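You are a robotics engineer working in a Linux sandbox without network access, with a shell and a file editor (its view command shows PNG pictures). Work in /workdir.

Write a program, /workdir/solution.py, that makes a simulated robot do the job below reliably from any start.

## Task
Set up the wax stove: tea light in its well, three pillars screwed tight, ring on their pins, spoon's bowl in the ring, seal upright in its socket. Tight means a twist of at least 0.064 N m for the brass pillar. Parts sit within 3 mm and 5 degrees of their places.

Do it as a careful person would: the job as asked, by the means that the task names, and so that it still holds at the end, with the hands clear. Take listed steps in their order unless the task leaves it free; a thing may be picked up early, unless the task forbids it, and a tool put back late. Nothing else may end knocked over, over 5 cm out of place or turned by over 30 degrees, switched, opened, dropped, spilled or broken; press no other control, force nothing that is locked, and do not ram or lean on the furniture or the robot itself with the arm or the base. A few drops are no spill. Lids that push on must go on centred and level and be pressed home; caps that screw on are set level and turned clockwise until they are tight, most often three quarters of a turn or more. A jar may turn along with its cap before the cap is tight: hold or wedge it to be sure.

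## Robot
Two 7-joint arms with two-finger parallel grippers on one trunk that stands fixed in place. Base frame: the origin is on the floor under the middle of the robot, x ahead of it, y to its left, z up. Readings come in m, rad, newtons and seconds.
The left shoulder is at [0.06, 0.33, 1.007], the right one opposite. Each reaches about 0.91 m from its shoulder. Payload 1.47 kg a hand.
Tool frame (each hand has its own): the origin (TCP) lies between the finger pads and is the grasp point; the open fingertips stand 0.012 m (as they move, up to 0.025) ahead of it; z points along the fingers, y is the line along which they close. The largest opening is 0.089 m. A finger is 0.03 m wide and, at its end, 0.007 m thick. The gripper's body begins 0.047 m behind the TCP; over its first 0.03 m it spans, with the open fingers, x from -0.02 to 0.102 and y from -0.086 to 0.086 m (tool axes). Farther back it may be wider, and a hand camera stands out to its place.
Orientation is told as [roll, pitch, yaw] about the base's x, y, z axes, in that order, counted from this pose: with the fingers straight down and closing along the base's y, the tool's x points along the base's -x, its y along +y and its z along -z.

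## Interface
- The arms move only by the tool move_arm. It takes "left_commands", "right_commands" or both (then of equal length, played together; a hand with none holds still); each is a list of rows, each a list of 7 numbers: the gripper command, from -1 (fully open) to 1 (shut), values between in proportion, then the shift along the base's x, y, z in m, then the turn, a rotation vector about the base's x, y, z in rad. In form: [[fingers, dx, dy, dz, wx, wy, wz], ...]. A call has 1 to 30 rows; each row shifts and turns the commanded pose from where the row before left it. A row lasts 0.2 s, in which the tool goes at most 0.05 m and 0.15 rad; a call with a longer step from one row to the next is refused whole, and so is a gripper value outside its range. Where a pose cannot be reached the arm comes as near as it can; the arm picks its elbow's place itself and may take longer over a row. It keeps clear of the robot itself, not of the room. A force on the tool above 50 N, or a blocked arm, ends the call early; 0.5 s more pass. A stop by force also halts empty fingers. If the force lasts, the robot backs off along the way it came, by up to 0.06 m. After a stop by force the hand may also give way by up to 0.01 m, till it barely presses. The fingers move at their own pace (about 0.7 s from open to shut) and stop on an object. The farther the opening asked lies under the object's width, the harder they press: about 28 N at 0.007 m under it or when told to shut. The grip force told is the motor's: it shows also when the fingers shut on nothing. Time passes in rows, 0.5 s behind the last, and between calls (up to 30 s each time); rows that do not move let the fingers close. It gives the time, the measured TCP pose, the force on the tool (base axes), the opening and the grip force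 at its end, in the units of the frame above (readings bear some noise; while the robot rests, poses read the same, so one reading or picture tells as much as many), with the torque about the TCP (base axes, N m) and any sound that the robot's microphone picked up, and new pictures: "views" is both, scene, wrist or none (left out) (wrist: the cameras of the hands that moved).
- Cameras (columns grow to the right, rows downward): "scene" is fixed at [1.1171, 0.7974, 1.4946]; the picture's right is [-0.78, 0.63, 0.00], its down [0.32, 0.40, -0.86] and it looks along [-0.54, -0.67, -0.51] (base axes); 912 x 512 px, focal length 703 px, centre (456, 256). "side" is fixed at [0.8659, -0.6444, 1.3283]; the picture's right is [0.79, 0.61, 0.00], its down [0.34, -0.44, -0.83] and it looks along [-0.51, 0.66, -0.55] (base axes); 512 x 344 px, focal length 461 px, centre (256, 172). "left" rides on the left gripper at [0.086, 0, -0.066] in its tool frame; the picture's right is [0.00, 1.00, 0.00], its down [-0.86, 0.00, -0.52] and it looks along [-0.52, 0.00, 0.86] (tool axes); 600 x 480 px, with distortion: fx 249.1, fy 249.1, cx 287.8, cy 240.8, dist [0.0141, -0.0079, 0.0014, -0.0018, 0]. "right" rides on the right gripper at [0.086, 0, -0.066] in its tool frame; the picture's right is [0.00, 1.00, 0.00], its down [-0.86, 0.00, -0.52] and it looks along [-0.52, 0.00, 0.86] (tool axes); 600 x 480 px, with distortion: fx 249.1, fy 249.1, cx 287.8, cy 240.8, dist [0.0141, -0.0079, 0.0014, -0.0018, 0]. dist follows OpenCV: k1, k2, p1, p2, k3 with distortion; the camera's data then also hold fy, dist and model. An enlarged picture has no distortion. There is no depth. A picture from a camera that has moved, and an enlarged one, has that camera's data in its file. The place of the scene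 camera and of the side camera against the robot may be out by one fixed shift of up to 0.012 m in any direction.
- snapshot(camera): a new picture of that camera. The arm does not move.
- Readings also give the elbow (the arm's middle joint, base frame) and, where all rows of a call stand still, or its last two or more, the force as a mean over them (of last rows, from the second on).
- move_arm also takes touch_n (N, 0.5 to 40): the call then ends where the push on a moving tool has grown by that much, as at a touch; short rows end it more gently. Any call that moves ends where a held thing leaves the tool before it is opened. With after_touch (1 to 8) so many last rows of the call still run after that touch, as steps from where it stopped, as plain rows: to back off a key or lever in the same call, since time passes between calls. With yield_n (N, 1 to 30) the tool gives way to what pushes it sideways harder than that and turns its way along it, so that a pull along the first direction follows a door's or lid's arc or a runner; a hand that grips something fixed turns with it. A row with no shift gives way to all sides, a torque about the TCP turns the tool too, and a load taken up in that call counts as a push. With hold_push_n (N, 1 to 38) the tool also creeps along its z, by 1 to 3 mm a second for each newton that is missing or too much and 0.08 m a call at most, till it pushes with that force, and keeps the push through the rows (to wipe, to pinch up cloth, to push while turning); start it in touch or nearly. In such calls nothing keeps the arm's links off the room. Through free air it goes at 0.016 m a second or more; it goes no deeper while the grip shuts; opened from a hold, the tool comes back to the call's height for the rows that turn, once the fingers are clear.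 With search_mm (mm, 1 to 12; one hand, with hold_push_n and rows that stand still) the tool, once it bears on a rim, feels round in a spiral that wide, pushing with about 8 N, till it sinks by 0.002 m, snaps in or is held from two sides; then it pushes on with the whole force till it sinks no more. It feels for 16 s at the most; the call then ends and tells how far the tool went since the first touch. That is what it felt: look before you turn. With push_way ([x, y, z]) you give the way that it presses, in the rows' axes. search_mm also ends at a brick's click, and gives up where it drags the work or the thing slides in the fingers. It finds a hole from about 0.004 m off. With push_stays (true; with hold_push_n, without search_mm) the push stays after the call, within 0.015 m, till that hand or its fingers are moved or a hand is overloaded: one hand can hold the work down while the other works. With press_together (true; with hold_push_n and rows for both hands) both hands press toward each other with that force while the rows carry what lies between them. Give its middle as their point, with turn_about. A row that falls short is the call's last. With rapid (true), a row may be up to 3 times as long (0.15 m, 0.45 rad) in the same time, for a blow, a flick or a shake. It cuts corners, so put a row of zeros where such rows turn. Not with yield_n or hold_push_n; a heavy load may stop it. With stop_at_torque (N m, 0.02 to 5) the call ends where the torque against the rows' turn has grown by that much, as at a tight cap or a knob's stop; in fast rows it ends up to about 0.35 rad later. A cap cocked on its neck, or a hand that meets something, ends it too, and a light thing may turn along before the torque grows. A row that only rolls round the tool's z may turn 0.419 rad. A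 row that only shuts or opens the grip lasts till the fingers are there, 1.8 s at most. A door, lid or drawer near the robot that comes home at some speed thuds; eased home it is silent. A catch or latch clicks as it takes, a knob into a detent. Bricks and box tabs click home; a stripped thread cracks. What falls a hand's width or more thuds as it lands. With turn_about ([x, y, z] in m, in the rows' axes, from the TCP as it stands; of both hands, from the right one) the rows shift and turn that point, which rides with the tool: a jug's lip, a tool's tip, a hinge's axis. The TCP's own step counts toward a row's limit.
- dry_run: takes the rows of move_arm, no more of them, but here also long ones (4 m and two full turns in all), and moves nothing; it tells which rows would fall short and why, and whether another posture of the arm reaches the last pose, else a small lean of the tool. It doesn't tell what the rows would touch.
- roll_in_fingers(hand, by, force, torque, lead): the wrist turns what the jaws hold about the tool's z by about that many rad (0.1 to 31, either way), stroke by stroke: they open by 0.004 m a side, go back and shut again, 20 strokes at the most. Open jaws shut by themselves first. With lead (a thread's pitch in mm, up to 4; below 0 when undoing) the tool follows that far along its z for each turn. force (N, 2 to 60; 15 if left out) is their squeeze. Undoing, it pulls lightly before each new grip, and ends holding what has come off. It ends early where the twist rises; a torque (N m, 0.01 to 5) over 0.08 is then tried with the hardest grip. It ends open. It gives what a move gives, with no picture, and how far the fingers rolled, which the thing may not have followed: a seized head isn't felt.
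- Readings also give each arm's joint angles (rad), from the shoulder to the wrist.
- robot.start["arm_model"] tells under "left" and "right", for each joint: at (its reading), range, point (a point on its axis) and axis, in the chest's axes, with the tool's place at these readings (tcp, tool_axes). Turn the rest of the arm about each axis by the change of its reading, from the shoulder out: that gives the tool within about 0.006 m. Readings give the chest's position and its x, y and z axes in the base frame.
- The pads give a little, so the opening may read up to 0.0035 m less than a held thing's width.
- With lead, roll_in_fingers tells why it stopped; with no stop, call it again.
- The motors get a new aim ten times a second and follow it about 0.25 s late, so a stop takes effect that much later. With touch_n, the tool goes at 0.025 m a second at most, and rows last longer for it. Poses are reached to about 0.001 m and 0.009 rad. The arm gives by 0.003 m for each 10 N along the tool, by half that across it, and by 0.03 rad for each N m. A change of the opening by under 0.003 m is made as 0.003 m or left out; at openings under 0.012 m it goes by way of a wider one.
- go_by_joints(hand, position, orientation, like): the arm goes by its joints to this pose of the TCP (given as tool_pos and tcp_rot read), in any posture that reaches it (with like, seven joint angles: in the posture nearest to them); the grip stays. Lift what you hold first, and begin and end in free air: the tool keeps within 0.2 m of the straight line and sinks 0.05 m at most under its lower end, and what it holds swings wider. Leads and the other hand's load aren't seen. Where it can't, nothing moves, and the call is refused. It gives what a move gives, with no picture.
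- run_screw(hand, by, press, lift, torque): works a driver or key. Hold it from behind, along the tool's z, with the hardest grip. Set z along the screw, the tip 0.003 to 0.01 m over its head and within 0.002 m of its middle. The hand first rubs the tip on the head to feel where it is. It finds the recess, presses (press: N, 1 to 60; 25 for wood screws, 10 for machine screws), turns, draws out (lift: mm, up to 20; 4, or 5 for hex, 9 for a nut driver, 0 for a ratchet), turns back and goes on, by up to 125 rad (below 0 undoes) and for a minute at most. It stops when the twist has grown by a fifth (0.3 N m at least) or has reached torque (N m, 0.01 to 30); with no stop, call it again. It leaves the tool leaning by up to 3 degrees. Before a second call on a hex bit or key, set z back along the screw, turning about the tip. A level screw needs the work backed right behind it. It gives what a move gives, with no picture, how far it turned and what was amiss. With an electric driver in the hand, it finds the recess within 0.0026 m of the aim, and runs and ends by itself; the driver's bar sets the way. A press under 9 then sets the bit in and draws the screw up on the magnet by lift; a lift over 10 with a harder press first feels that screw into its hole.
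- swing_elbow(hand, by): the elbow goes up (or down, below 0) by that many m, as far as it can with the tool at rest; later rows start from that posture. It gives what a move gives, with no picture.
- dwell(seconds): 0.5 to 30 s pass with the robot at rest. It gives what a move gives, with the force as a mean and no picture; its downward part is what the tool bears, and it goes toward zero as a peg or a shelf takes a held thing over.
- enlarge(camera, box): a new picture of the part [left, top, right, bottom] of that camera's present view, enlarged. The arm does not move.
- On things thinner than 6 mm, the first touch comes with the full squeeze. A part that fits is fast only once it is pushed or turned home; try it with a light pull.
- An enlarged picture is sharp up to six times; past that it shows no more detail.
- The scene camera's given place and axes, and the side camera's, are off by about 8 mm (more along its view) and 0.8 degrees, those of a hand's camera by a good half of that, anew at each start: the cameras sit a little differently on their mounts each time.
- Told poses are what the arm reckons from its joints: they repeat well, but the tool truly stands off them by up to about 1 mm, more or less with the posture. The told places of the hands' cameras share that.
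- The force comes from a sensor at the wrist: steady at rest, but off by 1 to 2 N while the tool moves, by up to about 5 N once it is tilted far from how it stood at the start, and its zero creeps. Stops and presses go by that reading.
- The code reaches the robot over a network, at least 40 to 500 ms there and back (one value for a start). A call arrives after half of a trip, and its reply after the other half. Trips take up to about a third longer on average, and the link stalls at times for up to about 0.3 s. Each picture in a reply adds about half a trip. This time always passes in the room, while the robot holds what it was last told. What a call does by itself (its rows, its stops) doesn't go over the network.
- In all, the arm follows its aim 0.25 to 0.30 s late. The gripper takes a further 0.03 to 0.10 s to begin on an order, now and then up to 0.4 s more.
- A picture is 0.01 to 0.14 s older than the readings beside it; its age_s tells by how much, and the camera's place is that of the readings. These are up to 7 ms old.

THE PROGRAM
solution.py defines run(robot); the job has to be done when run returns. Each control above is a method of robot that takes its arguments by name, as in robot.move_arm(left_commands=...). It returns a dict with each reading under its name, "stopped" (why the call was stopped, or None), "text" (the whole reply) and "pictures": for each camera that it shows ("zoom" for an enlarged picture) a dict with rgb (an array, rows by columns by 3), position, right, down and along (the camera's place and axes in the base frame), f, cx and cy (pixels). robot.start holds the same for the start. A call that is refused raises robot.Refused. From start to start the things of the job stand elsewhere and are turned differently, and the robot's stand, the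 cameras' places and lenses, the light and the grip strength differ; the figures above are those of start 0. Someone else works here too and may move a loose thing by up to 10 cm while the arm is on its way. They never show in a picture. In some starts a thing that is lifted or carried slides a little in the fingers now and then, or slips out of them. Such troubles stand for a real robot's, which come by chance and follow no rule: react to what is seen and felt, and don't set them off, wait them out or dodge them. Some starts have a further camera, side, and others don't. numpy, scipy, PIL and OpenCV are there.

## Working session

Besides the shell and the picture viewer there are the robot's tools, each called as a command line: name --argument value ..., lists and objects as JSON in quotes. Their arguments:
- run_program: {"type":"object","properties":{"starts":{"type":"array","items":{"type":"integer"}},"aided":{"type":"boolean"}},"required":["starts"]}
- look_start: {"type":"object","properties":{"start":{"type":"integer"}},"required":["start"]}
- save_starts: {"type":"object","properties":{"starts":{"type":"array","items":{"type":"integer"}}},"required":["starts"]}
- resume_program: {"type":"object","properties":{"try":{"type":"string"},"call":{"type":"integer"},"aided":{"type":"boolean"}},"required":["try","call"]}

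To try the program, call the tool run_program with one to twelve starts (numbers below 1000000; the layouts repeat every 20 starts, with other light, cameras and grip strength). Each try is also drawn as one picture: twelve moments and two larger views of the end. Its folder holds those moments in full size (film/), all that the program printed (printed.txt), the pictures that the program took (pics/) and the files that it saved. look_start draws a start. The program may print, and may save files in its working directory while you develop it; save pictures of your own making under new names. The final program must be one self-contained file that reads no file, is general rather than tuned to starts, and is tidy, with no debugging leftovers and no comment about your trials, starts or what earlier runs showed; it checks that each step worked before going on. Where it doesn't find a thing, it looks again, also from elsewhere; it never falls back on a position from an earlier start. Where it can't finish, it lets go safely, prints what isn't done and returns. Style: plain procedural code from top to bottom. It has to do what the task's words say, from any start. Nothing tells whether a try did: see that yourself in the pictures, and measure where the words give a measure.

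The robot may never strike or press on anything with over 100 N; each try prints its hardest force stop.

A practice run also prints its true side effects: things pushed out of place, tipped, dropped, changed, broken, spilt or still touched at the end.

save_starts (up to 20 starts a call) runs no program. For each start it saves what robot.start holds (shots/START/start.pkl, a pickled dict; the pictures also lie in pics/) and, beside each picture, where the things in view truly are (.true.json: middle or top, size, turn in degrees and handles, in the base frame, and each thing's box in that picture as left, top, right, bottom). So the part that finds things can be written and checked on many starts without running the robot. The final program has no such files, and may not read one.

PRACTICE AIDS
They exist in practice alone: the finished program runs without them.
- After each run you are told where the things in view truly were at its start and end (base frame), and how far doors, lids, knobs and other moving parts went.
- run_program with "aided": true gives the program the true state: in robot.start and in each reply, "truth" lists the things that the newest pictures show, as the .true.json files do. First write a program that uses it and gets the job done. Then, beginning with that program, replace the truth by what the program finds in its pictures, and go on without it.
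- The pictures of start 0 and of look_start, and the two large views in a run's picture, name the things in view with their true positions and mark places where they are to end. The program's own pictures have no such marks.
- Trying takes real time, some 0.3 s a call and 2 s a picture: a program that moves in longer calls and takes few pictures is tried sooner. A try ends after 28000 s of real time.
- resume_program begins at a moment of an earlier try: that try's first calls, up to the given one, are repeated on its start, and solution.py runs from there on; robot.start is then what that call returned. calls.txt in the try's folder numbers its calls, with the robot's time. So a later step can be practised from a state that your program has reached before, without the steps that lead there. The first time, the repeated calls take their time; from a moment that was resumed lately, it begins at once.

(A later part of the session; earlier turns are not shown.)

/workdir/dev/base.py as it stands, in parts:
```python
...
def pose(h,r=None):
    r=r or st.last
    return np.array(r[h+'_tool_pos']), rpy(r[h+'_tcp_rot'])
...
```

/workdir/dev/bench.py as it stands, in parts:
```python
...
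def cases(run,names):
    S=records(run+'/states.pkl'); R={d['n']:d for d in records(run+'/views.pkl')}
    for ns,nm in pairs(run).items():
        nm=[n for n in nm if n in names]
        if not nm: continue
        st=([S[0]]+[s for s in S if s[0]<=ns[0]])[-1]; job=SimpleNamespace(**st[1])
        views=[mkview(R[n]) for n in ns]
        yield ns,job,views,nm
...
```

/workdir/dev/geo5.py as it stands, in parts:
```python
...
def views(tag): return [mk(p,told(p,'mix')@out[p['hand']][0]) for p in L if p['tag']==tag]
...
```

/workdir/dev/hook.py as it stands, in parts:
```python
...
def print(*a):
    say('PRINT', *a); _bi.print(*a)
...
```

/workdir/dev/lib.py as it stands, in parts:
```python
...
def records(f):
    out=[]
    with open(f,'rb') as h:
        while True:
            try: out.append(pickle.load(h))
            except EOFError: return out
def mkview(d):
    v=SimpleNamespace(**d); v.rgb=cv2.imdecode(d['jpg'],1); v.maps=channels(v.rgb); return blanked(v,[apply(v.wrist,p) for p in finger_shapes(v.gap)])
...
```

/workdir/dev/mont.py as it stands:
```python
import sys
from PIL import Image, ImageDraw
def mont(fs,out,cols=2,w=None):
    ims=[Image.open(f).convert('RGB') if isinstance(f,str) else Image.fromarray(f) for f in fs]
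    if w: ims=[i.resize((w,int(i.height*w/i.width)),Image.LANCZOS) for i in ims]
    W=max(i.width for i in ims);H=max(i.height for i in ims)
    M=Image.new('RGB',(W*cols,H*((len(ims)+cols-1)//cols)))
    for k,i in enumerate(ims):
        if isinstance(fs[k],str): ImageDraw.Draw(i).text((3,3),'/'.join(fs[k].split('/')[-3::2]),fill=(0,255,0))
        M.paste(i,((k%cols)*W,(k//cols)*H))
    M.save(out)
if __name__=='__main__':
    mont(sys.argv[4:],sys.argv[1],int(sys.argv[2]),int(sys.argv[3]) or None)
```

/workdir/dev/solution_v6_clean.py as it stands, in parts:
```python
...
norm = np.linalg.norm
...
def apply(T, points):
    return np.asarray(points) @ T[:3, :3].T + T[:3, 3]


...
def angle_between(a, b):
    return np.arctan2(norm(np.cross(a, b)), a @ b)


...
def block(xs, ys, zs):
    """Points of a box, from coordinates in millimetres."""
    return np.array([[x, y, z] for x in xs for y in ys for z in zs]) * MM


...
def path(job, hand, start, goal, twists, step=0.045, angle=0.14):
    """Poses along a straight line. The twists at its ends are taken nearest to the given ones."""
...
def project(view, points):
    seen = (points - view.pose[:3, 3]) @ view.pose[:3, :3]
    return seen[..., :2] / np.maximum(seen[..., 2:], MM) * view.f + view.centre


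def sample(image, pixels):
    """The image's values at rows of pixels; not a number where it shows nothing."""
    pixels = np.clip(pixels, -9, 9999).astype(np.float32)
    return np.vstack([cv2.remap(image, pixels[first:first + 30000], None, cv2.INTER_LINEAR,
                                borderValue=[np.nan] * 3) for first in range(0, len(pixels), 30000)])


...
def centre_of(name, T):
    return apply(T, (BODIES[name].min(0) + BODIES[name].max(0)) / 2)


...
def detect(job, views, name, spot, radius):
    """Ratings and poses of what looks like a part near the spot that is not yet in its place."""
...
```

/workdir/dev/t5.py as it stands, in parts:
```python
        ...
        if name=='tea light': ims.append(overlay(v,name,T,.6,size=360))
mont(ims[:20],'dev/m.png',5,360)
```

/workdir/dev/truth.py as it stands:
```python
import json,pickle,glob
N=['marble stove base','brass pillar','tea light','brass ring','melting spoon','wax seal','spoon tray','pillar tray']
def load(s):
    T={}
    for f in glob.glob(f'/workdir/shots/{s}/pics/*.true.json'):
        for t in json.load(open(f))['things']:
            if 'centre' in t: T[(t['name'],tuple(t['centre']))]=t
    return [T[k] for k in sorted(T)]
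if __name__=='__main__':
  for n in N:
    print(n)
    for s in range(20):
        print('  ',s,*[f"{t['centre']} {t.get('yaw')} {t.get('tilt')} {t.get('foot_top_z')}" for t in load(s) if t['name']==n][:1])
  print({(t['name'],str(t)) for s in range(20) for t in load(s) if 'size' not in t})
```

```bash
cd /workdir && cat dev/lib.py dev/hook.py; cat dev/b3.py; cat dev/drop.py; cat /tmp/p.py 2>/dev/null | head -20
```

```text
import sys,pickle,glob,os
sys.path.insert(0,'/workdir/dev')
for _f in sorted(glob.glob('/workdir/src/[a-y]_*.py')): exec(compile(open(_f).read(),_f,'exec'))
from truth import load as truth
from mont import mont
np.set_printoptions(suppress=True,linewidth=200,precision=2)
def records(f):
    out=[]
    with open(f,'rb') as h:
        while True:
            try: out.append(pickle.load(h))
            except EOFError: return out
def mkview(d):
    v=SimpleNamespace(**d); v.rgb=cv2.imdecode(d['jpg'],1); v.maps=channels(v.rgb); return blanked(v,[apply(v.wrist,p) for p in finger_shapes(v.gap)])
def views_of(run,ns=None): return [mkview(d) for d in records(run+'/views.pkl') if ns is None or d['n'] in ns]
def show(T): return '%s ax %s yaw %.1f'%(T[:3,3]*1e3,np.degrees(T[:2,2]),np.degrees(np.arctan2(T[1,0],T[0,0])))
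def overlay(v,name,T,reach=1.5,hidden=(),size=400,channel=None,pad=1.35,shape=None):
    shape=shape or SHAPES[name]
    P=project(v,apply(T,np.vstack([p.points for p in shape]))); c=(P.min(0)+P.max(0))/2; k=size/(np.ptp(P,axis=0).max()*pad)
    src=v.rgb
    if channel:
        m=v.maps[channel]; lo,hi=np.nanpercentile(m,[.2,99.9]); src=np.dstack([(np.nan_to_num((m-lo)/(hi-lo)).clip(0,1)*255).astype(np.uint8)]*3)
    im=cv2.warpAffine(src,np.array([[k,0,size/2-k*c[0]],[0,k,size/2-k*c[1]]]),(size,size),flags=cv2.INTER_CUBIC)
    f=lambda p:tuple(np.round(((p-c)*k+size/2)*16).astype(int).tolist())
    for part,spots,normals in visible_outlines(v,shape,T,list(hidden)):
        off,found,shown=find_edges(v,part,spots,normals,reach*MM)[:3]
        px=project(v,spots); sc=v.f/np.median(apply(inv(v.pose),spots)[:,2])
        for p,n,o,fo,sh in zip(px,normals,off,found,shown):
            cv2.circle(im,f(p),18,(0,255,0) if sh else (0,0,255),-1,cv2.LINE_AA,4)
            if fo: cv2.circle(im,f(p+n*o*sc),18,(255,0,255),-1,cv2.LINE_AA,4)
    cv2.putText(im,str(v.n),(3,12),0,.45,(255,255,0)); return im


# ---- DEV HOOKS
import pickle as _pk, time as _time, os as _os, builtins as _bi
np.set_printoptions(suppress=True, linewidth=200, precision=2)
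_J = []
def say(*a):
    with open('dbg.txt', 'a') as f:
        _bi.print('%6.1f' % _J[0].now['t'] if _J else '', *a, file=f)
def print(*a):
    say('PRINT', *a); _bi.print(*a)
def show(T):
    return '%s ax %s yaw %.1f' % (np.round(T[:3, 3] * 1e3, 1), np.round(np.degrees(np.arcsin(T[:2, 2].clip(-1, 1))), 1), np.degrees(np.arctan2(T[1, 0], T[0, 0])))
_call, _look, _fit, _plan, _bring, _detect, _cal, _ml, _mb, _new = call, look, fit, plan, bring, detect, calibrate, measure_load, measure_base, new_job
_n = [0]; _last = [None]; _quiet = [0]
_TN = {'base': 'marble stove base', 'tea light': 'tea light', 'pillar': 'brass pillar', 'ring': 'brass ring', 'spoon': 'melting spoon', 'seal': 'wax seal'}
_MID = {k: np.array(v) for k, v in {'base': [0, 0, -7], 'tea light': [0, 0, 8], 'pillar': [0, 0, 28.5], 'ring': [0, 0, 3.5], 'spoon': [42.5, 0, -1.8], 'seal': [0, 0, 42]}.items()}
def _true(r, name, T):
    L = r.get('truth') or []
    L = [t for t in (L['things'] if isinstance(L, dict) else L) if t['name'] == _TN.get(name) and 'centre' in t]
    return min(L, key=lambda t: norm(apply(T, _MID[name] * MM) - t['centre'])) if L else None
def _err(name, T):
    t = _true(_last[0], name, T)
    return 'ERR %s t%s' % (((apply(T, _MID[name] * MM) - t['centre']) * 1e3).round(1), t.get('tilt')) if t else ''
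def call(job, control, **k):
    if not _J: _J.append(job)
    _n[0] += 1
    r = _call(job, control, **k); _last[0] = r
    if 'truth' in r:
        for h in SIDE:
            g = job.load[h]
            if g and h + '_tool_pos' in r and control != 'enlarge':
                t = _true(r, g.name, (tool(job, h) @ g.held))
                if t:
                    c = apply(inv(tool(job, h)), t['centre']) * 1e3
                    if getattr(g, '_c', None) is None or norm(c - g._c) > 1.8:
                        say('      TRUE in hand', g.name, c.round(1), 'est', (apply(g.held, _MID[g.name] * MM) * 1e3).round(1), 'tilt', t.get('tilt'), 'z', t['centre'][2], 'call', _n[0]); g._c = c
    if control == 'dry_run':
        if 'fall short' in r['text']: say('#%d' % _n[0], 'dry', r['text'][:200].replace('\n', ' '))
    elif control not in ('enlarge', 'dwell'):
        h = k.get('hand') or ('left' if 'left_commands' in k else 'right')
        opt = ' '.join('%s=%s' % (a, b) for a, b in k.items() if not a.endswith('_commands') and a not in ('hand', 'push_way'))
        extra = [l for l in r['text'].split('\n') if not l.startswith(('left_', 'right_', 'chest', 't:', 'stopped', 'left joints', 'right joints'))]
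        say('#%d' % _n[0], control if control != 'move_arm' else 'mv%d' % len(k[h + '_commands']), h[0], opt, np.array(r[h + '_tool_pos']) * 1e3, 'F', r[h + '_contact_force'], 'gap %.1f' % (1e3 * r[h + '_finger_gap']), 'j7 ' + ','.join('%.1f' % r[h + '_joint angles'][i] for i in (0, 2, 4, 6)), (r['stopped'] or '').replace('the force on the tool changed by as much as was asked; the commanded pose now lies on the row', 'TOUCH').replace('stopped in ', '')[:110].split("'s line")[0], *extra)
    return r
def look(job, hand, point, radius):
    v = _look(job, hand, point, radius); v.n = _n[0]
    d = {k: x for k, x in vars(v).items() if k != 'maps'}; d['gap'] = gap(job, hand); d['hand'] = hand; d['truth'] = _last[0].get('truth')
    d['file'] = sorted(f for f in _os.listdir('pics') if f.endswith('.png'))[-1] if _os.path.isdir('pics') else None
    d['jpg'] = cv2.imencode('.jpg', _last[0]['pictures']['zoom']['rgb'], [1, 98, cv2.IMWRITE_JPEG_SAMPLING_FACTOR, cv2.IMWRITE_JPEG_SAMPLING_FACTOR_444])[1]
    with open('views.pkl', 'ab') as f: _pk.dump(d, f)
    return v
def fit(views, shape, T, spread, reaches, basis=None, hidden=(), **k):
    out, q = _fit(views, shape, T, spread, reaches, basis, hidden, **k)
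    name = ([k for k in SHAPES if SHAPES[k][0] is shape[0]] + ['?'])[0]
    if not _quiet[0]:
      with open('fits.pkl', 'ab') as f: _pk.dump(dict(views=[getattr(v, 'n', -1) for v in views], name=name, T0=T, T=out, q=q, spread=spread, reaches=reaches, basis=basis, hidden=[h.astype('f4') for h in hidden], kind=_quiet[0]), f)
    if not _quiet[0]: say('   fit', name, [getattr(v, 'n', -1) for v in views], show(out), 'q %.2f' % q, 'moved', np.round((out[:3, 3] - T[:3, 3]) * 1e3, 1), _err(name, out))
    elif _quiet[0] == 'detect': _qs.append(q)
    return out, q
_qs = []
def detect(job, views, name, spot, radius):
    _quiet[0] = 'detect'; del _qs[:]; t = _time.process_time()
    out = _detect(job, views, name, spot, radius); _quiet[0] = 0
    say('   detect', name, [v.n for v in views], '%.1fs' % (_time.process_time() - t), ' | '.join('r%.2f ' % r + show(T) + ' ' + _err(name, T) for r, T in out))
    return out
def calibrate(job, hand):
    _quiet[0] = 'detect'; del _qs[:]
    ok = _cal(job, hand); _quiet[0] = 0
    say('CAL', hand, ok, np.array(_qs[1::2]), show(job.mount[hand]), 'base', show(job.base), 'table %.4f' % job.table); return ok
def plan(job, name, poses, places):
    t = _time.process_time(); out = _plan(job, name, poses, places)
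    if out:
        h, g, seat = out; a, b = g.source @ inv(g.held), job.base @ seat @ inv(g.held)
        say('PLAN', name, h, '%.1fs cost %.1f open %.0f' % (_time.process_time() - t, g.cost, g.opening * 1e3), 'held', show(g.held), 'seat', show(seat), *['lean %.2f tw %.2f st %.3f' % (norm(lean_and_twist(job, h, P)[0]), lean_and_twist(job, h, P)[1], stretch(job, h, P)) for P in (a, b)])
    return out
def measure_load(job, hand):
    b = job.load[hand].held; _quiet[0] = 'detect'; del _qs[:]; s = _ml(job, hand); _quiet[0] = 0
    say('   load [%d]' % _n[0], show(job.load[hand].held), 'moved', ((job.load[hand].held - b)[:3, 3] * 1e3).round(1), 'q %.2f max %.2f n %d' % (_qs[0], np.nan_to_num(_qs).max(), len(_qs)), 'SLID' if s else '', _err(job.load[hand].name, tool(job, hand) @ job.load[hand].held)); return s
def bring(job, name, places):
    say('BRING', name, 'after call', _n[0])
    with open('states.pkl', 'ab') as f: _pk.dump((_n[0], {k: v for k, v in vars(job).items() if k not in ('robot', 'now', 'lens')}, {h: {k: v for k, v in job.lens[h].items()} for h in SIDE} if not _os.path.getsize('states.pkl') else None), f)
    return _bring(job, name, places)
# b3.py names [patch.py]: detect on the cached cases
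exec(open('dev/bench.py').read().split("if __name__")[0])
if len(sys.argv)>2: exec(open(sys.argv[2]).read())
import multiprocessing as mp
cv2.setNumThreads(1)
C=[c for c in pickle.load(open('dev/cases.pkl','rb')) if c[2] in sys.argv[1].split(',')]
def one(i):
    run,ns,name,job,ds,spot,radius,T,near=C[i]; views=[mkview(d) for d in ds]
    t0=time.process_time(); F=detect(job,views,name,spot,radius); dt=time.process_time()-t0; o=[]
    for t in near:
        if inview(views,np.array(t['centre'])):
            e,r,U=min([(norm(apply(U,MID[name])-t['centre'])*1e3,r,U) for r,U in F],key=lambda x:x[0],default=(99,0,np.eye(4)))
            o.append((name,'T',r if e<15 else 0,e,run,ns,t['tilt'],round(np.degrees(angle_between(U[:3,2],Z))),radius,dt))
    for r,U in F:
        e=min([norm(apply(U,MID[name])-t['centre'])*1e3 for t in T],default=99)
        if e>15: o.append((name,'F',r,e,run,ns,0,round(np.degrees(angle_between(U[:3,2],Z))),radius,dt))
    return o
with mp.Pool(2) as p: L=[x for o in p.map(one,range(len(C)),1) for x in o]
f=lambda x:'   %s r %.2f e %.1f %s %s tilt %s/%s rad %s'%x[1:9]
for n in sorted({x[0] for x in L}):
    T=[x for x in L if x[:2]==(n,'T')]; F=sorted([x for x in L if x[:2]==(n,'F')],key=lambda x:-x[2])
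    print(n,len(T),'rating pct 5/10/25/50',np.percentile([x[2] for x in T],[5,10,25,50]).round(2),'err pct 50/75/90',np.percentile([x[3] for x in T],[50,75,90]).round(1),'time %.1f'%np.mean([x[9] for x in T]),'false',len(F))
    for x in sorted([x for x in T if x[2]<.45 or x[3]>2.8 or abs(x[6]-x[7])>6],key=lambda x:-x[2])[:12]: print(f(x))
    for x in F[:4]: print(f(x))

# ---- DEV: injected drops
_rng = [None]; _dropped = {}; _armed = [None]
_call1, _carry = call, carry_over
def carry_over(job, hand, seat):
    if _rng[0] is None: _rng[0] = np.random.default_rng(int(abs(job.base[0, 3] * 1e7)) % 100000)
    name = job.load[hand].name; key = (name, len(job.done))
    if key not in _dropped:
        _dropped[key] = 1
        if _rng[0].random() < _P.get(name, 0): _armed[0] = _rng[0].random()
    try: return _carry(job, hand, seat)
    finally: _armed[0] = None
def call(job, control, **k):
    h = 'left' if 'left_commands' in k else 'right'
    if _armed[0] is not None and control == 'move_arm' and job.load[h]:
        rows = k[h + '_commands']; up = abs(rows[0][3]) > 2 * np.hypot(*rows[0][1:3])
        u = _armed[0] / 0.2 if up else (_armed[0] - 0.2) / 0.8
        if u < 1:
            _armed[0] = None; i = int(max(u, 0) * len(rows)); g = job.load[h]
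            op = float(np.clip(1 - 2 * (g.width + 0.006) / OPEN, -1, 1))
            rows = [list(r) for r in rows[:i + 3]]
            for r in rows[i:]: r[0] = op
            say('DROP', g.name, 'up' if up else 'travel', '%.2f' % u)
            k[h + '_commands'] = rows; _call1(job, control, **k)
            r = _call1(job, control, **{h + '_commands': [[1.0, 0, 0, 0, 0, 0, 0]]})
            return r
    return _call1(job, control, **k)
_find1 = find
def find(job, name):
    out = _find1(job, name)
    say('FOUND', name, [(t['centre'], t.get('tilt')) for t in (_last[0].get('truth') or []) if t['name'] == _TN[name] and 'centre' in t])
    return out
_P = {'tea light': .7, 'pillar': .4, 'ring': .8, 'spoon': .9, 'seal': 1}
```

```bash
cd /workdir
cat > dev/teas.py <<'E'
exec(open('dev/lib.py').read())
import re,time
S=[]
for run in sorted(glob.glob('runs/031*')):
    if not os.path.exists(run+'/states.pkl'): continue
    L=[l for l in open(run+'/dbg.txt') if 'SAMPLE' in l]
    if not L: continue
    R={d['n']:d for d in records(run+'/views.pkl')}; st=records(run+'/states.pkl')
    for l,s in zip(L,st):
        m=re.match(r'.*SAMPLE (\w+) (\[.*?\]) (\[.*?\]) (\d+)',l); ns=eval(m[2])
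        if eval(m[3])[2]<.7: continue
        S.append(SimpleNamespace(run=run[5:],kind=m[1],ds=[R[n] for n in ns],c=np.array(eval(m[3])),tilt=int(m[4]),job=SimpleNamespace(**s[1])))
E
cat > /tmp/a.py <<'E'
exec(open('dev/teas.py').read())
print(len(S)); print([t for t in S[0].ds[2]['truth'] if t['name']=='tea light'])
ims=[]
for i,s in enumerate(S):
    for d in s.ds[2:4]:
        v=mkview(d); c=project(v,s.c); k=160/(v.f*.06/norm(s.c-v.pose[:3,3]))
        im=cv2.warpAffine(v.rgb,np.array([[k,0,80-k*c[0]],[0,k,80-k*c[1]]]),(160,160),flags=cv2.INTER_AREA)
        cv2.putText(im,'%d %d'%(i,s.tilt),(3,12),0,.45,(255,0,0)); ims.append(im)
while len(ims)%10: ims.append(ims[0]*0)
cv2.imwrite('dev/m.png',np.vstack([np.hstack(ims[i:i+10]) for i in range(0,len(ims),10)])[...,::-1])
E
python3 /tmp/a.py
```

```text
25
[{'name': 'tea light', 'centre': [0.588, -0.046, 0.791], 'size': [0.038, 0.038, 0.016], 'yaw': -88.0, 'tilt': 1, 'foot_top_z': [0.782, 0.799]}]
```

View /workdir/dev/m.png

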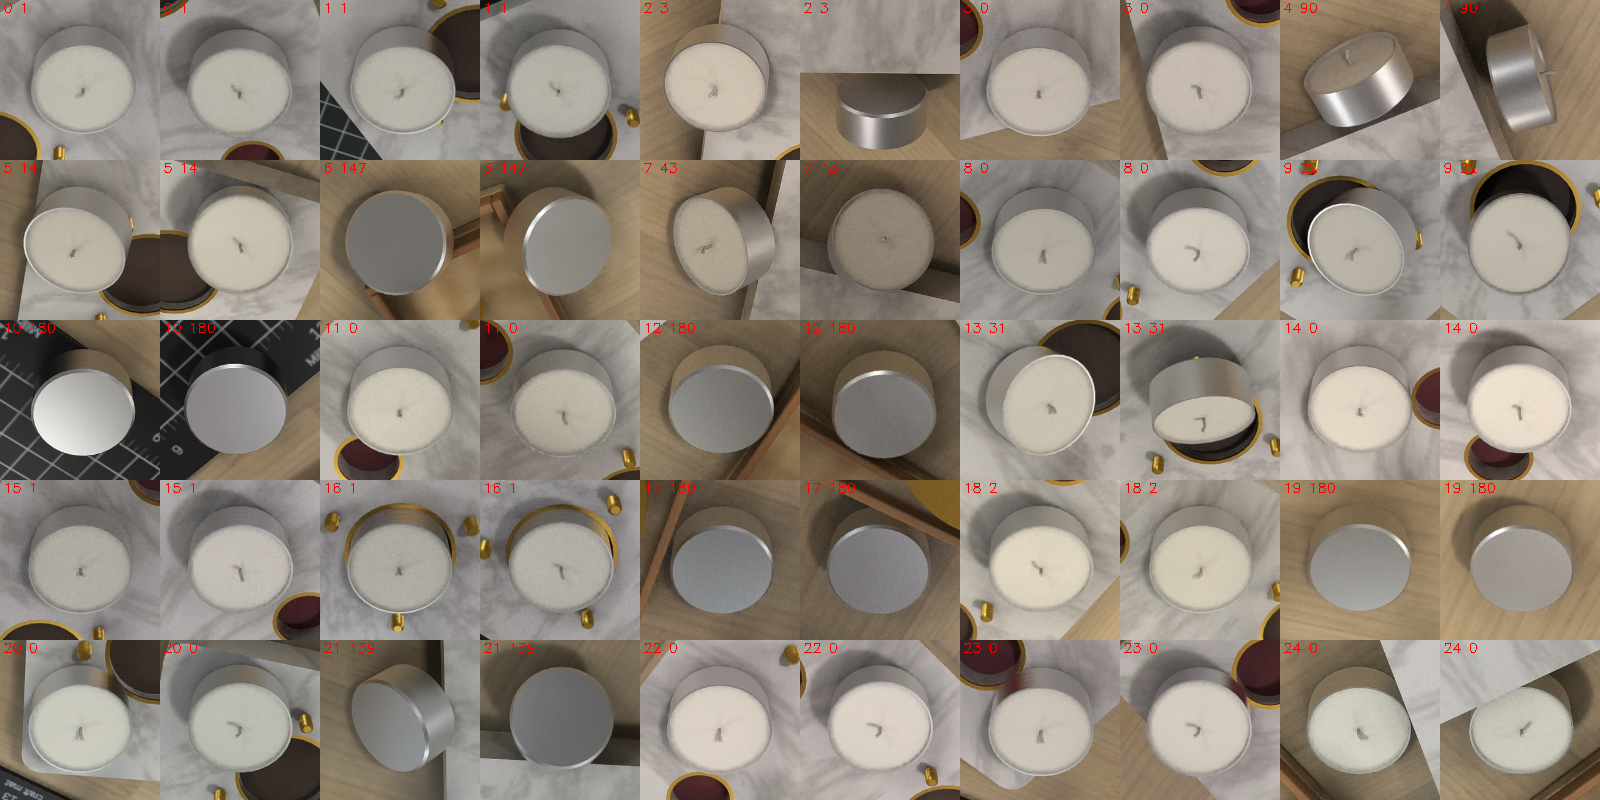

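```bash
cd /workdir && cat /tmp/c.py | head -60; cat > /tmp/a.py <<'E'
exec(open('dev/teas.py').read())
ims=[]
for i,s in enumerate(S):
    vs=[mkview(d) for d in s.ds]; o=[]
    for v2,rad in ((vs[:2],.16),(vs[2:4],.055)):
        F=detect(s.job,v2,'tea light',s.c+[.002,.001,0],rad)
        o.append(' '.join('r%.2f e%.1f t%.0f'%(r,norm(centre_of('tea light',T)-s.c)*1e3,np.degrees(angle_between(T[:3,2],Z))) for r,T in F))
    print(i,s.run,s.kind,s.tilt,o)
    for v in vs[:2]:
        c=project(v,s.c); k=160/(v.f*.08/norm(s.c-v.pose[:3,3]))
        im=cv2.warpAffine(v.rgb,np.array([[k,0,80-k*c[0]],[0,k,80-k*c[1]]]),(160,160),flags=cv2.INTER_CUBIC)
        cv2.putText(im,'%d %d k%.1f'%(i,s.tilt,k),(3,12),0,.45,(255,0,0)); ims.append(im)
while len(ims)%10: ims.append(ims[0]*0)
cv2.imwrite('dev/m.png',np.vstack([np.hstack(ims[i:i+10]) for i in range(0,len(ims),10)])[...,::-1])
E
python3 /tmp/a.py
```

```text
def candidates(views, name, spot, radius, heights, tilts=STANDING):
    """Rough poses of a part whose first mark lies near the spot at one of the heights, best first."""
    first, *others = MARKS[name]
    middle, attitudes = first.inside.mean(0), np.array(ATTITUDES[name])
    steps = np.arange(-radius, radius, 3 * MM)
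    places = np.stack(np.meshgrid(spot[0] + steps, spot[1] + steps, heights), -1).reshape(-1, 3)
    scores = np.array([likeness(views, first, places - tilt @ middle, tilt) for tilt in tilts])
    tilt, place = np.unravel_index(np.argpartition(-scores, 1000, None)[:1000], scores.shape)
    axes = (np.array(tilts)[tilt, None] @ attitudes).reshape(-1, 3, 3)
    places, scores = (np.repeat(a, len(attitudes), 0) for a in (places[place], scores[tilt, place]))
    for m in others:
        scores = scores + likeness(views, m, places - axes @ middle, axes)
        best = np.argsort(-scores)[:20000]
        places, axes, scores = places[best], axes[best], scores[best]
    found = []
    while len(found) < 3 + 2 * COUNT[name] and len(scores) and scores[0] > 0.35 * len(MARKS[name]):
        found.append(frame(places[0] - axes[0] @ middle, axes[0]))
        print('   cand %.2f'%scores[0],show(found[-1]))
        rest = norm(places - places[0], axis=1) > 12 * MM
        places, axes, scores = places[rest], axes[rest], scores[rest]
    return found
0 031_start140 slab 1 ['r0.51 e3.3 t5', 'r0.48 e1.1 t0']
1 031_start140 studs 1 ['r0.64 e2.2 t7', 'r0.58 e1.1 t3']
2 031_start140 edge 3 ['r0.71 e4.8 t5', '']
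3 031_start141 slab 0 ['r0.55 e2.5 t0', 'r0.57 e1.6 t2']
4 031_start141 edge 90 ['r0.24 e63.0 t0', '']
5 031_start142 studs 14 ['r0.63 e2.0 t9', 'r0.59 e0.7 t14']
6 031_start142 tumble 147 ['r0.84 e1.1 t28', 'r0.70 e0.9 t32']
7 031_start143 slab 43 ['r0.42 e2.6 t14', 'r0.62 e1.1 t43']
8 031_start144 slab 0 ['r0.50 e2.5 t5', 'r0.44 e1.5 t0']
9 031_start144 studs 22 ['r0.37 e2.8 t12', '']
10 031_start144 edge 180 ['r0.80 e1.6 t0', 'r0.75 e2.0 t0']
11 031_start145 slab 0 ['r0.52 e2.3 t6', 'r0.54 e2.5 t2']
12 031_start145 edge 180 ['r0.75 e2.1 t0', 'r0.76 e2.1 t0']
13 031_start146 studs 31 ['r0.33 e5.2 t7', '']
14 031_start147 slab 0 ['r0.50 e1.7 t7', 'r0.52 e1.0 t0']
15 031_start148 slab 1 ['r0.53 e1.8 t5', 'r0.52 e0.2 t0']
16 031_start148 studs 1 ['r0.54 e1.3 t5', 'r0.43 e0.6 t0']
17 031_start148 edge 180 ['r0.71 e1.7 t5', 'r0.77 e1.5 t0']
18 031_start149 slab 2 ['r0.47 e3.2 t6', 'r0.39 e0.7 t2']
19 031_start149 edge 180 ['r0.66 e1.2 t4', 'r0.71 e1.3 t0']
20 031_start150 studs 0 ['r0.70 e2.0 t7', 'r0.58 e1.1 t1']
21 031_start150 tumble 139 ['r0.53 e1.3 t38', 'r0.48 e1.3 t40']
22 031_start151 slab 0 ['r0.58 e3.9 t7', 'r0.46 e0.5 t0']
23 031_start151 tumble 0 ['r0.60 e0.8 t6', 'r0.69 e1.3 t1']
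24 031_start151 tumble 0 ['r0.57 e1.5 t6', 'r0.59 e0.6 t1']
```

View /workdir/dev/m.png

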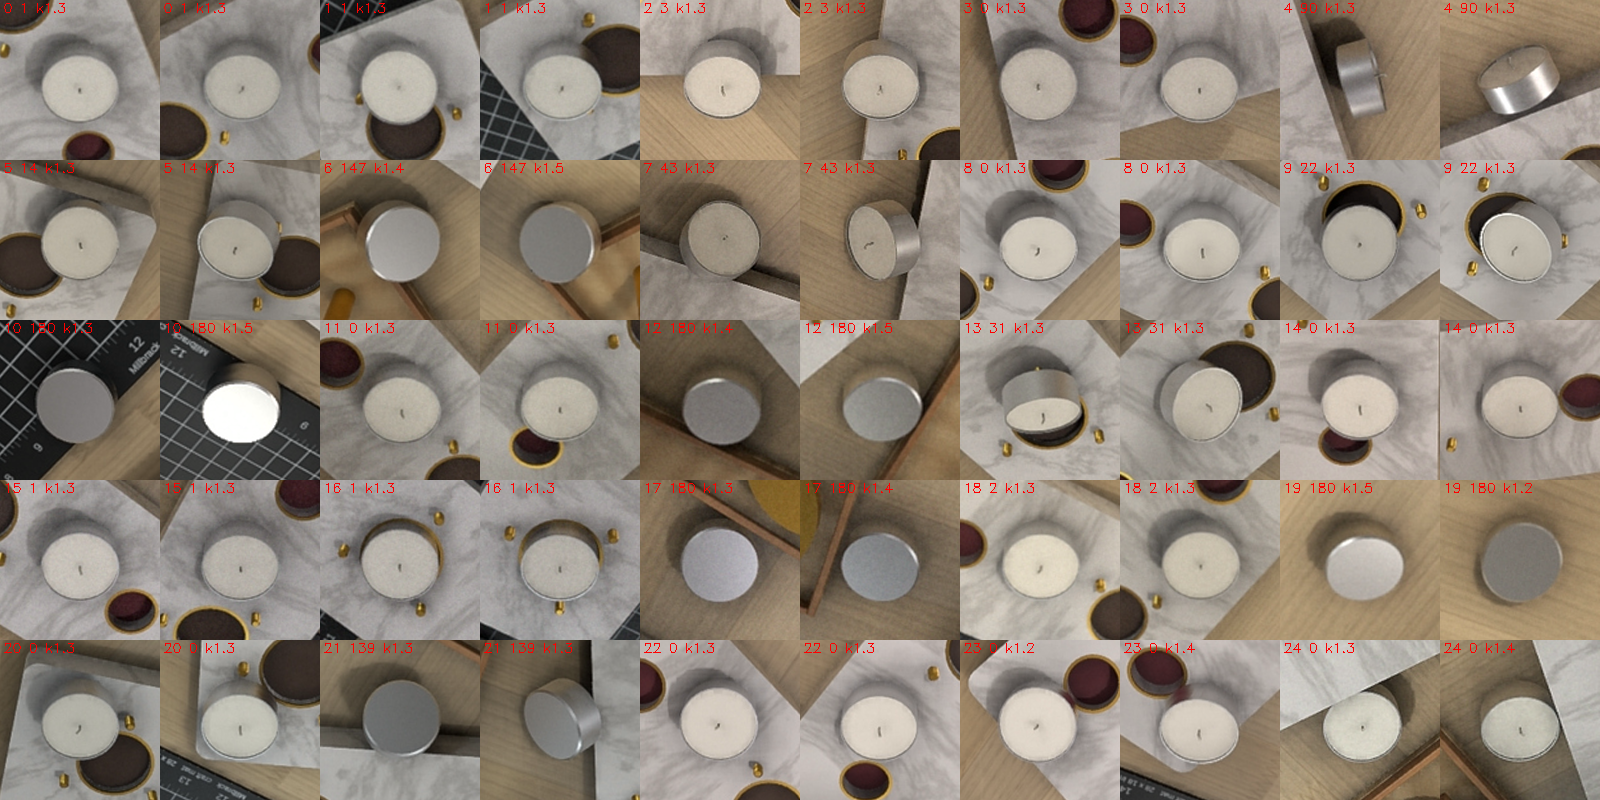

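```bash
cd /workdir && cat > /tmp/a.py <<'E'
exec(open('dev/teas.py').read())
def wick(view,T):
    if (view.pose[:3,3]-T[:3,3])@T[:3,2] < .3*norm(view.pose[:3,3]-T[:3,3]): return np.nan
    g=np.arange(-5,5.1,.4)
    v=sample(view.maps['light'],project(view,apply(T,block(g,g,[16])))[None])
    return np.median(v)-np.percentile(v,1)
for i,s in enumerate(S):
    vs=[mkview(d) for d in s.ds]; o=[]
    for v2,rad in ((vs[:2],.16),(vs[2:4],.055),(vs[4:],.16)):
        F=detect(s.job,v2,'tea light',s.c+[.002,.001,0],.04)
        o.append(np.array([wick(v,F[0][1]) for v in v2]) if F else None)
    print(i,s.run,s.kind,s.tilt,*o)
C=[c for c in pickle.load(open('dev/cases.pkl','rb')) if c[2]=='tea light']
print(len(C))
for run,ns,name,job,ds,spot,radius,T,near in C:
    if not near: continue
    views=[mkview(d) for d in ds]
    F=detect(job,views,name,np.array(near[0]['centre']),.04)
    if F: print(run,ns,radius,near[0]['tilt'],'%.2f'%F[0][0],np.array([wick(v,F[0][1]) for v in views]))
E
python3 /tmp/a.py; cat dev/mkcases.py
```

```text
0 031_start140 slab 1 [0.29 0.23] [0.38 0.46] [0.23 0.25]
1 031_start140 studs 1 [0.13 0.26] [0.41 0.36] [0.26 0.23]
2 031_start140 edge 3 [0.27 0.24] None None
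3 031_start141 slab 0 [0.29 0.29] [0.44 0.42] [0.3  0.22]
4 031_start141 edge 90 None None None
5 031_start142 studs 14 [0.32 0.28] [0.43 0.44] [0.32 0.19]
6 031_start142 tumble 147 [0.03 0.02] [0.01 0.02] [0.04 0.01]
7 031_start143 slab 43 [0.18 0.24] [0.33 0.17] [0.31 0.22]
8 031_start144 slab 0 [0.31 0.3 ] [0.4  0.41] [0.29 0.31]
9 031_start144 studs 22 [0.27 0.2 ] None [0.13 0.04]
10 031_start144 edge 180 [0.02 0.  ] [0.08 0.03] [0.01 0.  ]
11 031_start145 slab 0 [0.26 0.27] [0.45 0.35] [0.23 0.24]
12 031_start145 edge 180 [0.02 0.05] [0.06 0.03] [0.04 0.01]
13 031_start146 studs 31 [0.4  0.21] None [0.39 0.29]
14 031_start147 slab 0 [0.29 0.29] [0.41 0.43] [0.28 0.25]
15 031_start148 slab 1 [0.26 0.32] [0.45 0.41] [0.12 0.11]
16 031_start148 studs 1 [0.28 0.25] [0.43 0.4 ] [0.3  0.21]
17 031_start148 edge 180 [0.05 0.04] [0.04 0.05] [0.03 0.01]
18 031_start149 slab 2 [0.24 0.22] [0.49 0.35] [0.25 0.22]
19 031_start149 edge 180 [0.04 0.01] [0.04 0.03] [0.02 0.01]
20 031_start150 studs 0 [0.27 0.26] [0.4  0.38] [0.26 0.27]
21 031_start150 tumble 139 [0.02 0.04] [0.06 0.03] [0.06 0.02]
22 031_start151 slab 0 [0.3  0.26] [0.36 0.42] [0.3  0.27]
23 031_start151 tumble 0 [0.27 0.26] [0.39 0.39] [0.28 0.24]
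24 031_start151 tumble 0 [0.24 0.25] [0.42 0.46] [0.39 0.37]
13
016_start105 (47, 50) 0.22 0 0.76 [0.18 0.18]
016_start107 (72, 75) 0.16 0 0.79 [0.2  0.22]
015_start54 (49, 52) 0.22 0 0.80 [0.21 0.22]
015_start55 (47, 50) 0.22 0 0.74 [0.19 0.14]
015_start57 (47, 50) 0.22 0 0.77 [0.2  0.18]
015_start58 (47, 50) 0.22 0 0.78 [0.2 0.2]
015_start61 (50, 53) 0.22 0 0.75 [0.2  0.15]
015_start61 (82, 85) 0.16 0 0.78 [0.3  0.29]
# collects hard and easy detect cases into dev/cases.pkl
exec(open('dev/bench.py').read().split("if __name__")[0])
rng=np.random.default_rng(0); out=[]
for run in sys.argv[1:]:
    S=records(run+'/states.pkl'); R={d['n']:d for d in records(run+'/views.pkl')}; seen={}
    for l in open(run+'/dbg.txt'):
        m=re.search(r'detect (tea light|pillar|ring|spoon|seal) \[(\d+), (\d+)\]',l)
        if not m: continue
        name,ns=m[1],(int(m[2]),int(m[3]))
        st=([S[0]]+[s for s in S if s[0]<=ns[0]])[-1]; job=SimpleNamespace(**st[1])
        ds=[R[n] for n in ns]; views=[SimpleNamespace(**d) for d in ds]
        spot=spot_of(views,job.table+.02); radius=.05 if views[0].f>700 else .16 if norm(views[0].pose[:3,3]-spot)<.33 else .22
        T=list({tuple(t['centre']):t for d in ds for t in d['truth'] or [] if t['name']==TN[name] and 'centre' in t}.values())
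        T=[t for t in T if all(norm(apply(job.base@P,MID[name])-t['centre'])>.006 for n,P in job.done if n==name)]
        near=[t for t in T if abs(np.array(t['centre'])-spot)[:2].max()<radius-.03]
        key=(name,tuple(sorted(tuple(np.round(t['centre'],2)) for t in near)))
        hard=any(t['tilt']>3 for t in near)
        seen[key]=seen.get(key,0)+1
        if seen[key]<=(4 if hard else 1) and (hard or rng.random()<.35):
            out.append((run[5:],ns,name,job,ds,spot,radius,T,near))
pickle.dump(out,open('dev/cases.pkl','wb')); 
from collections import Counter; print(Counter((c[2],bool(c[8])) for c in out))
```

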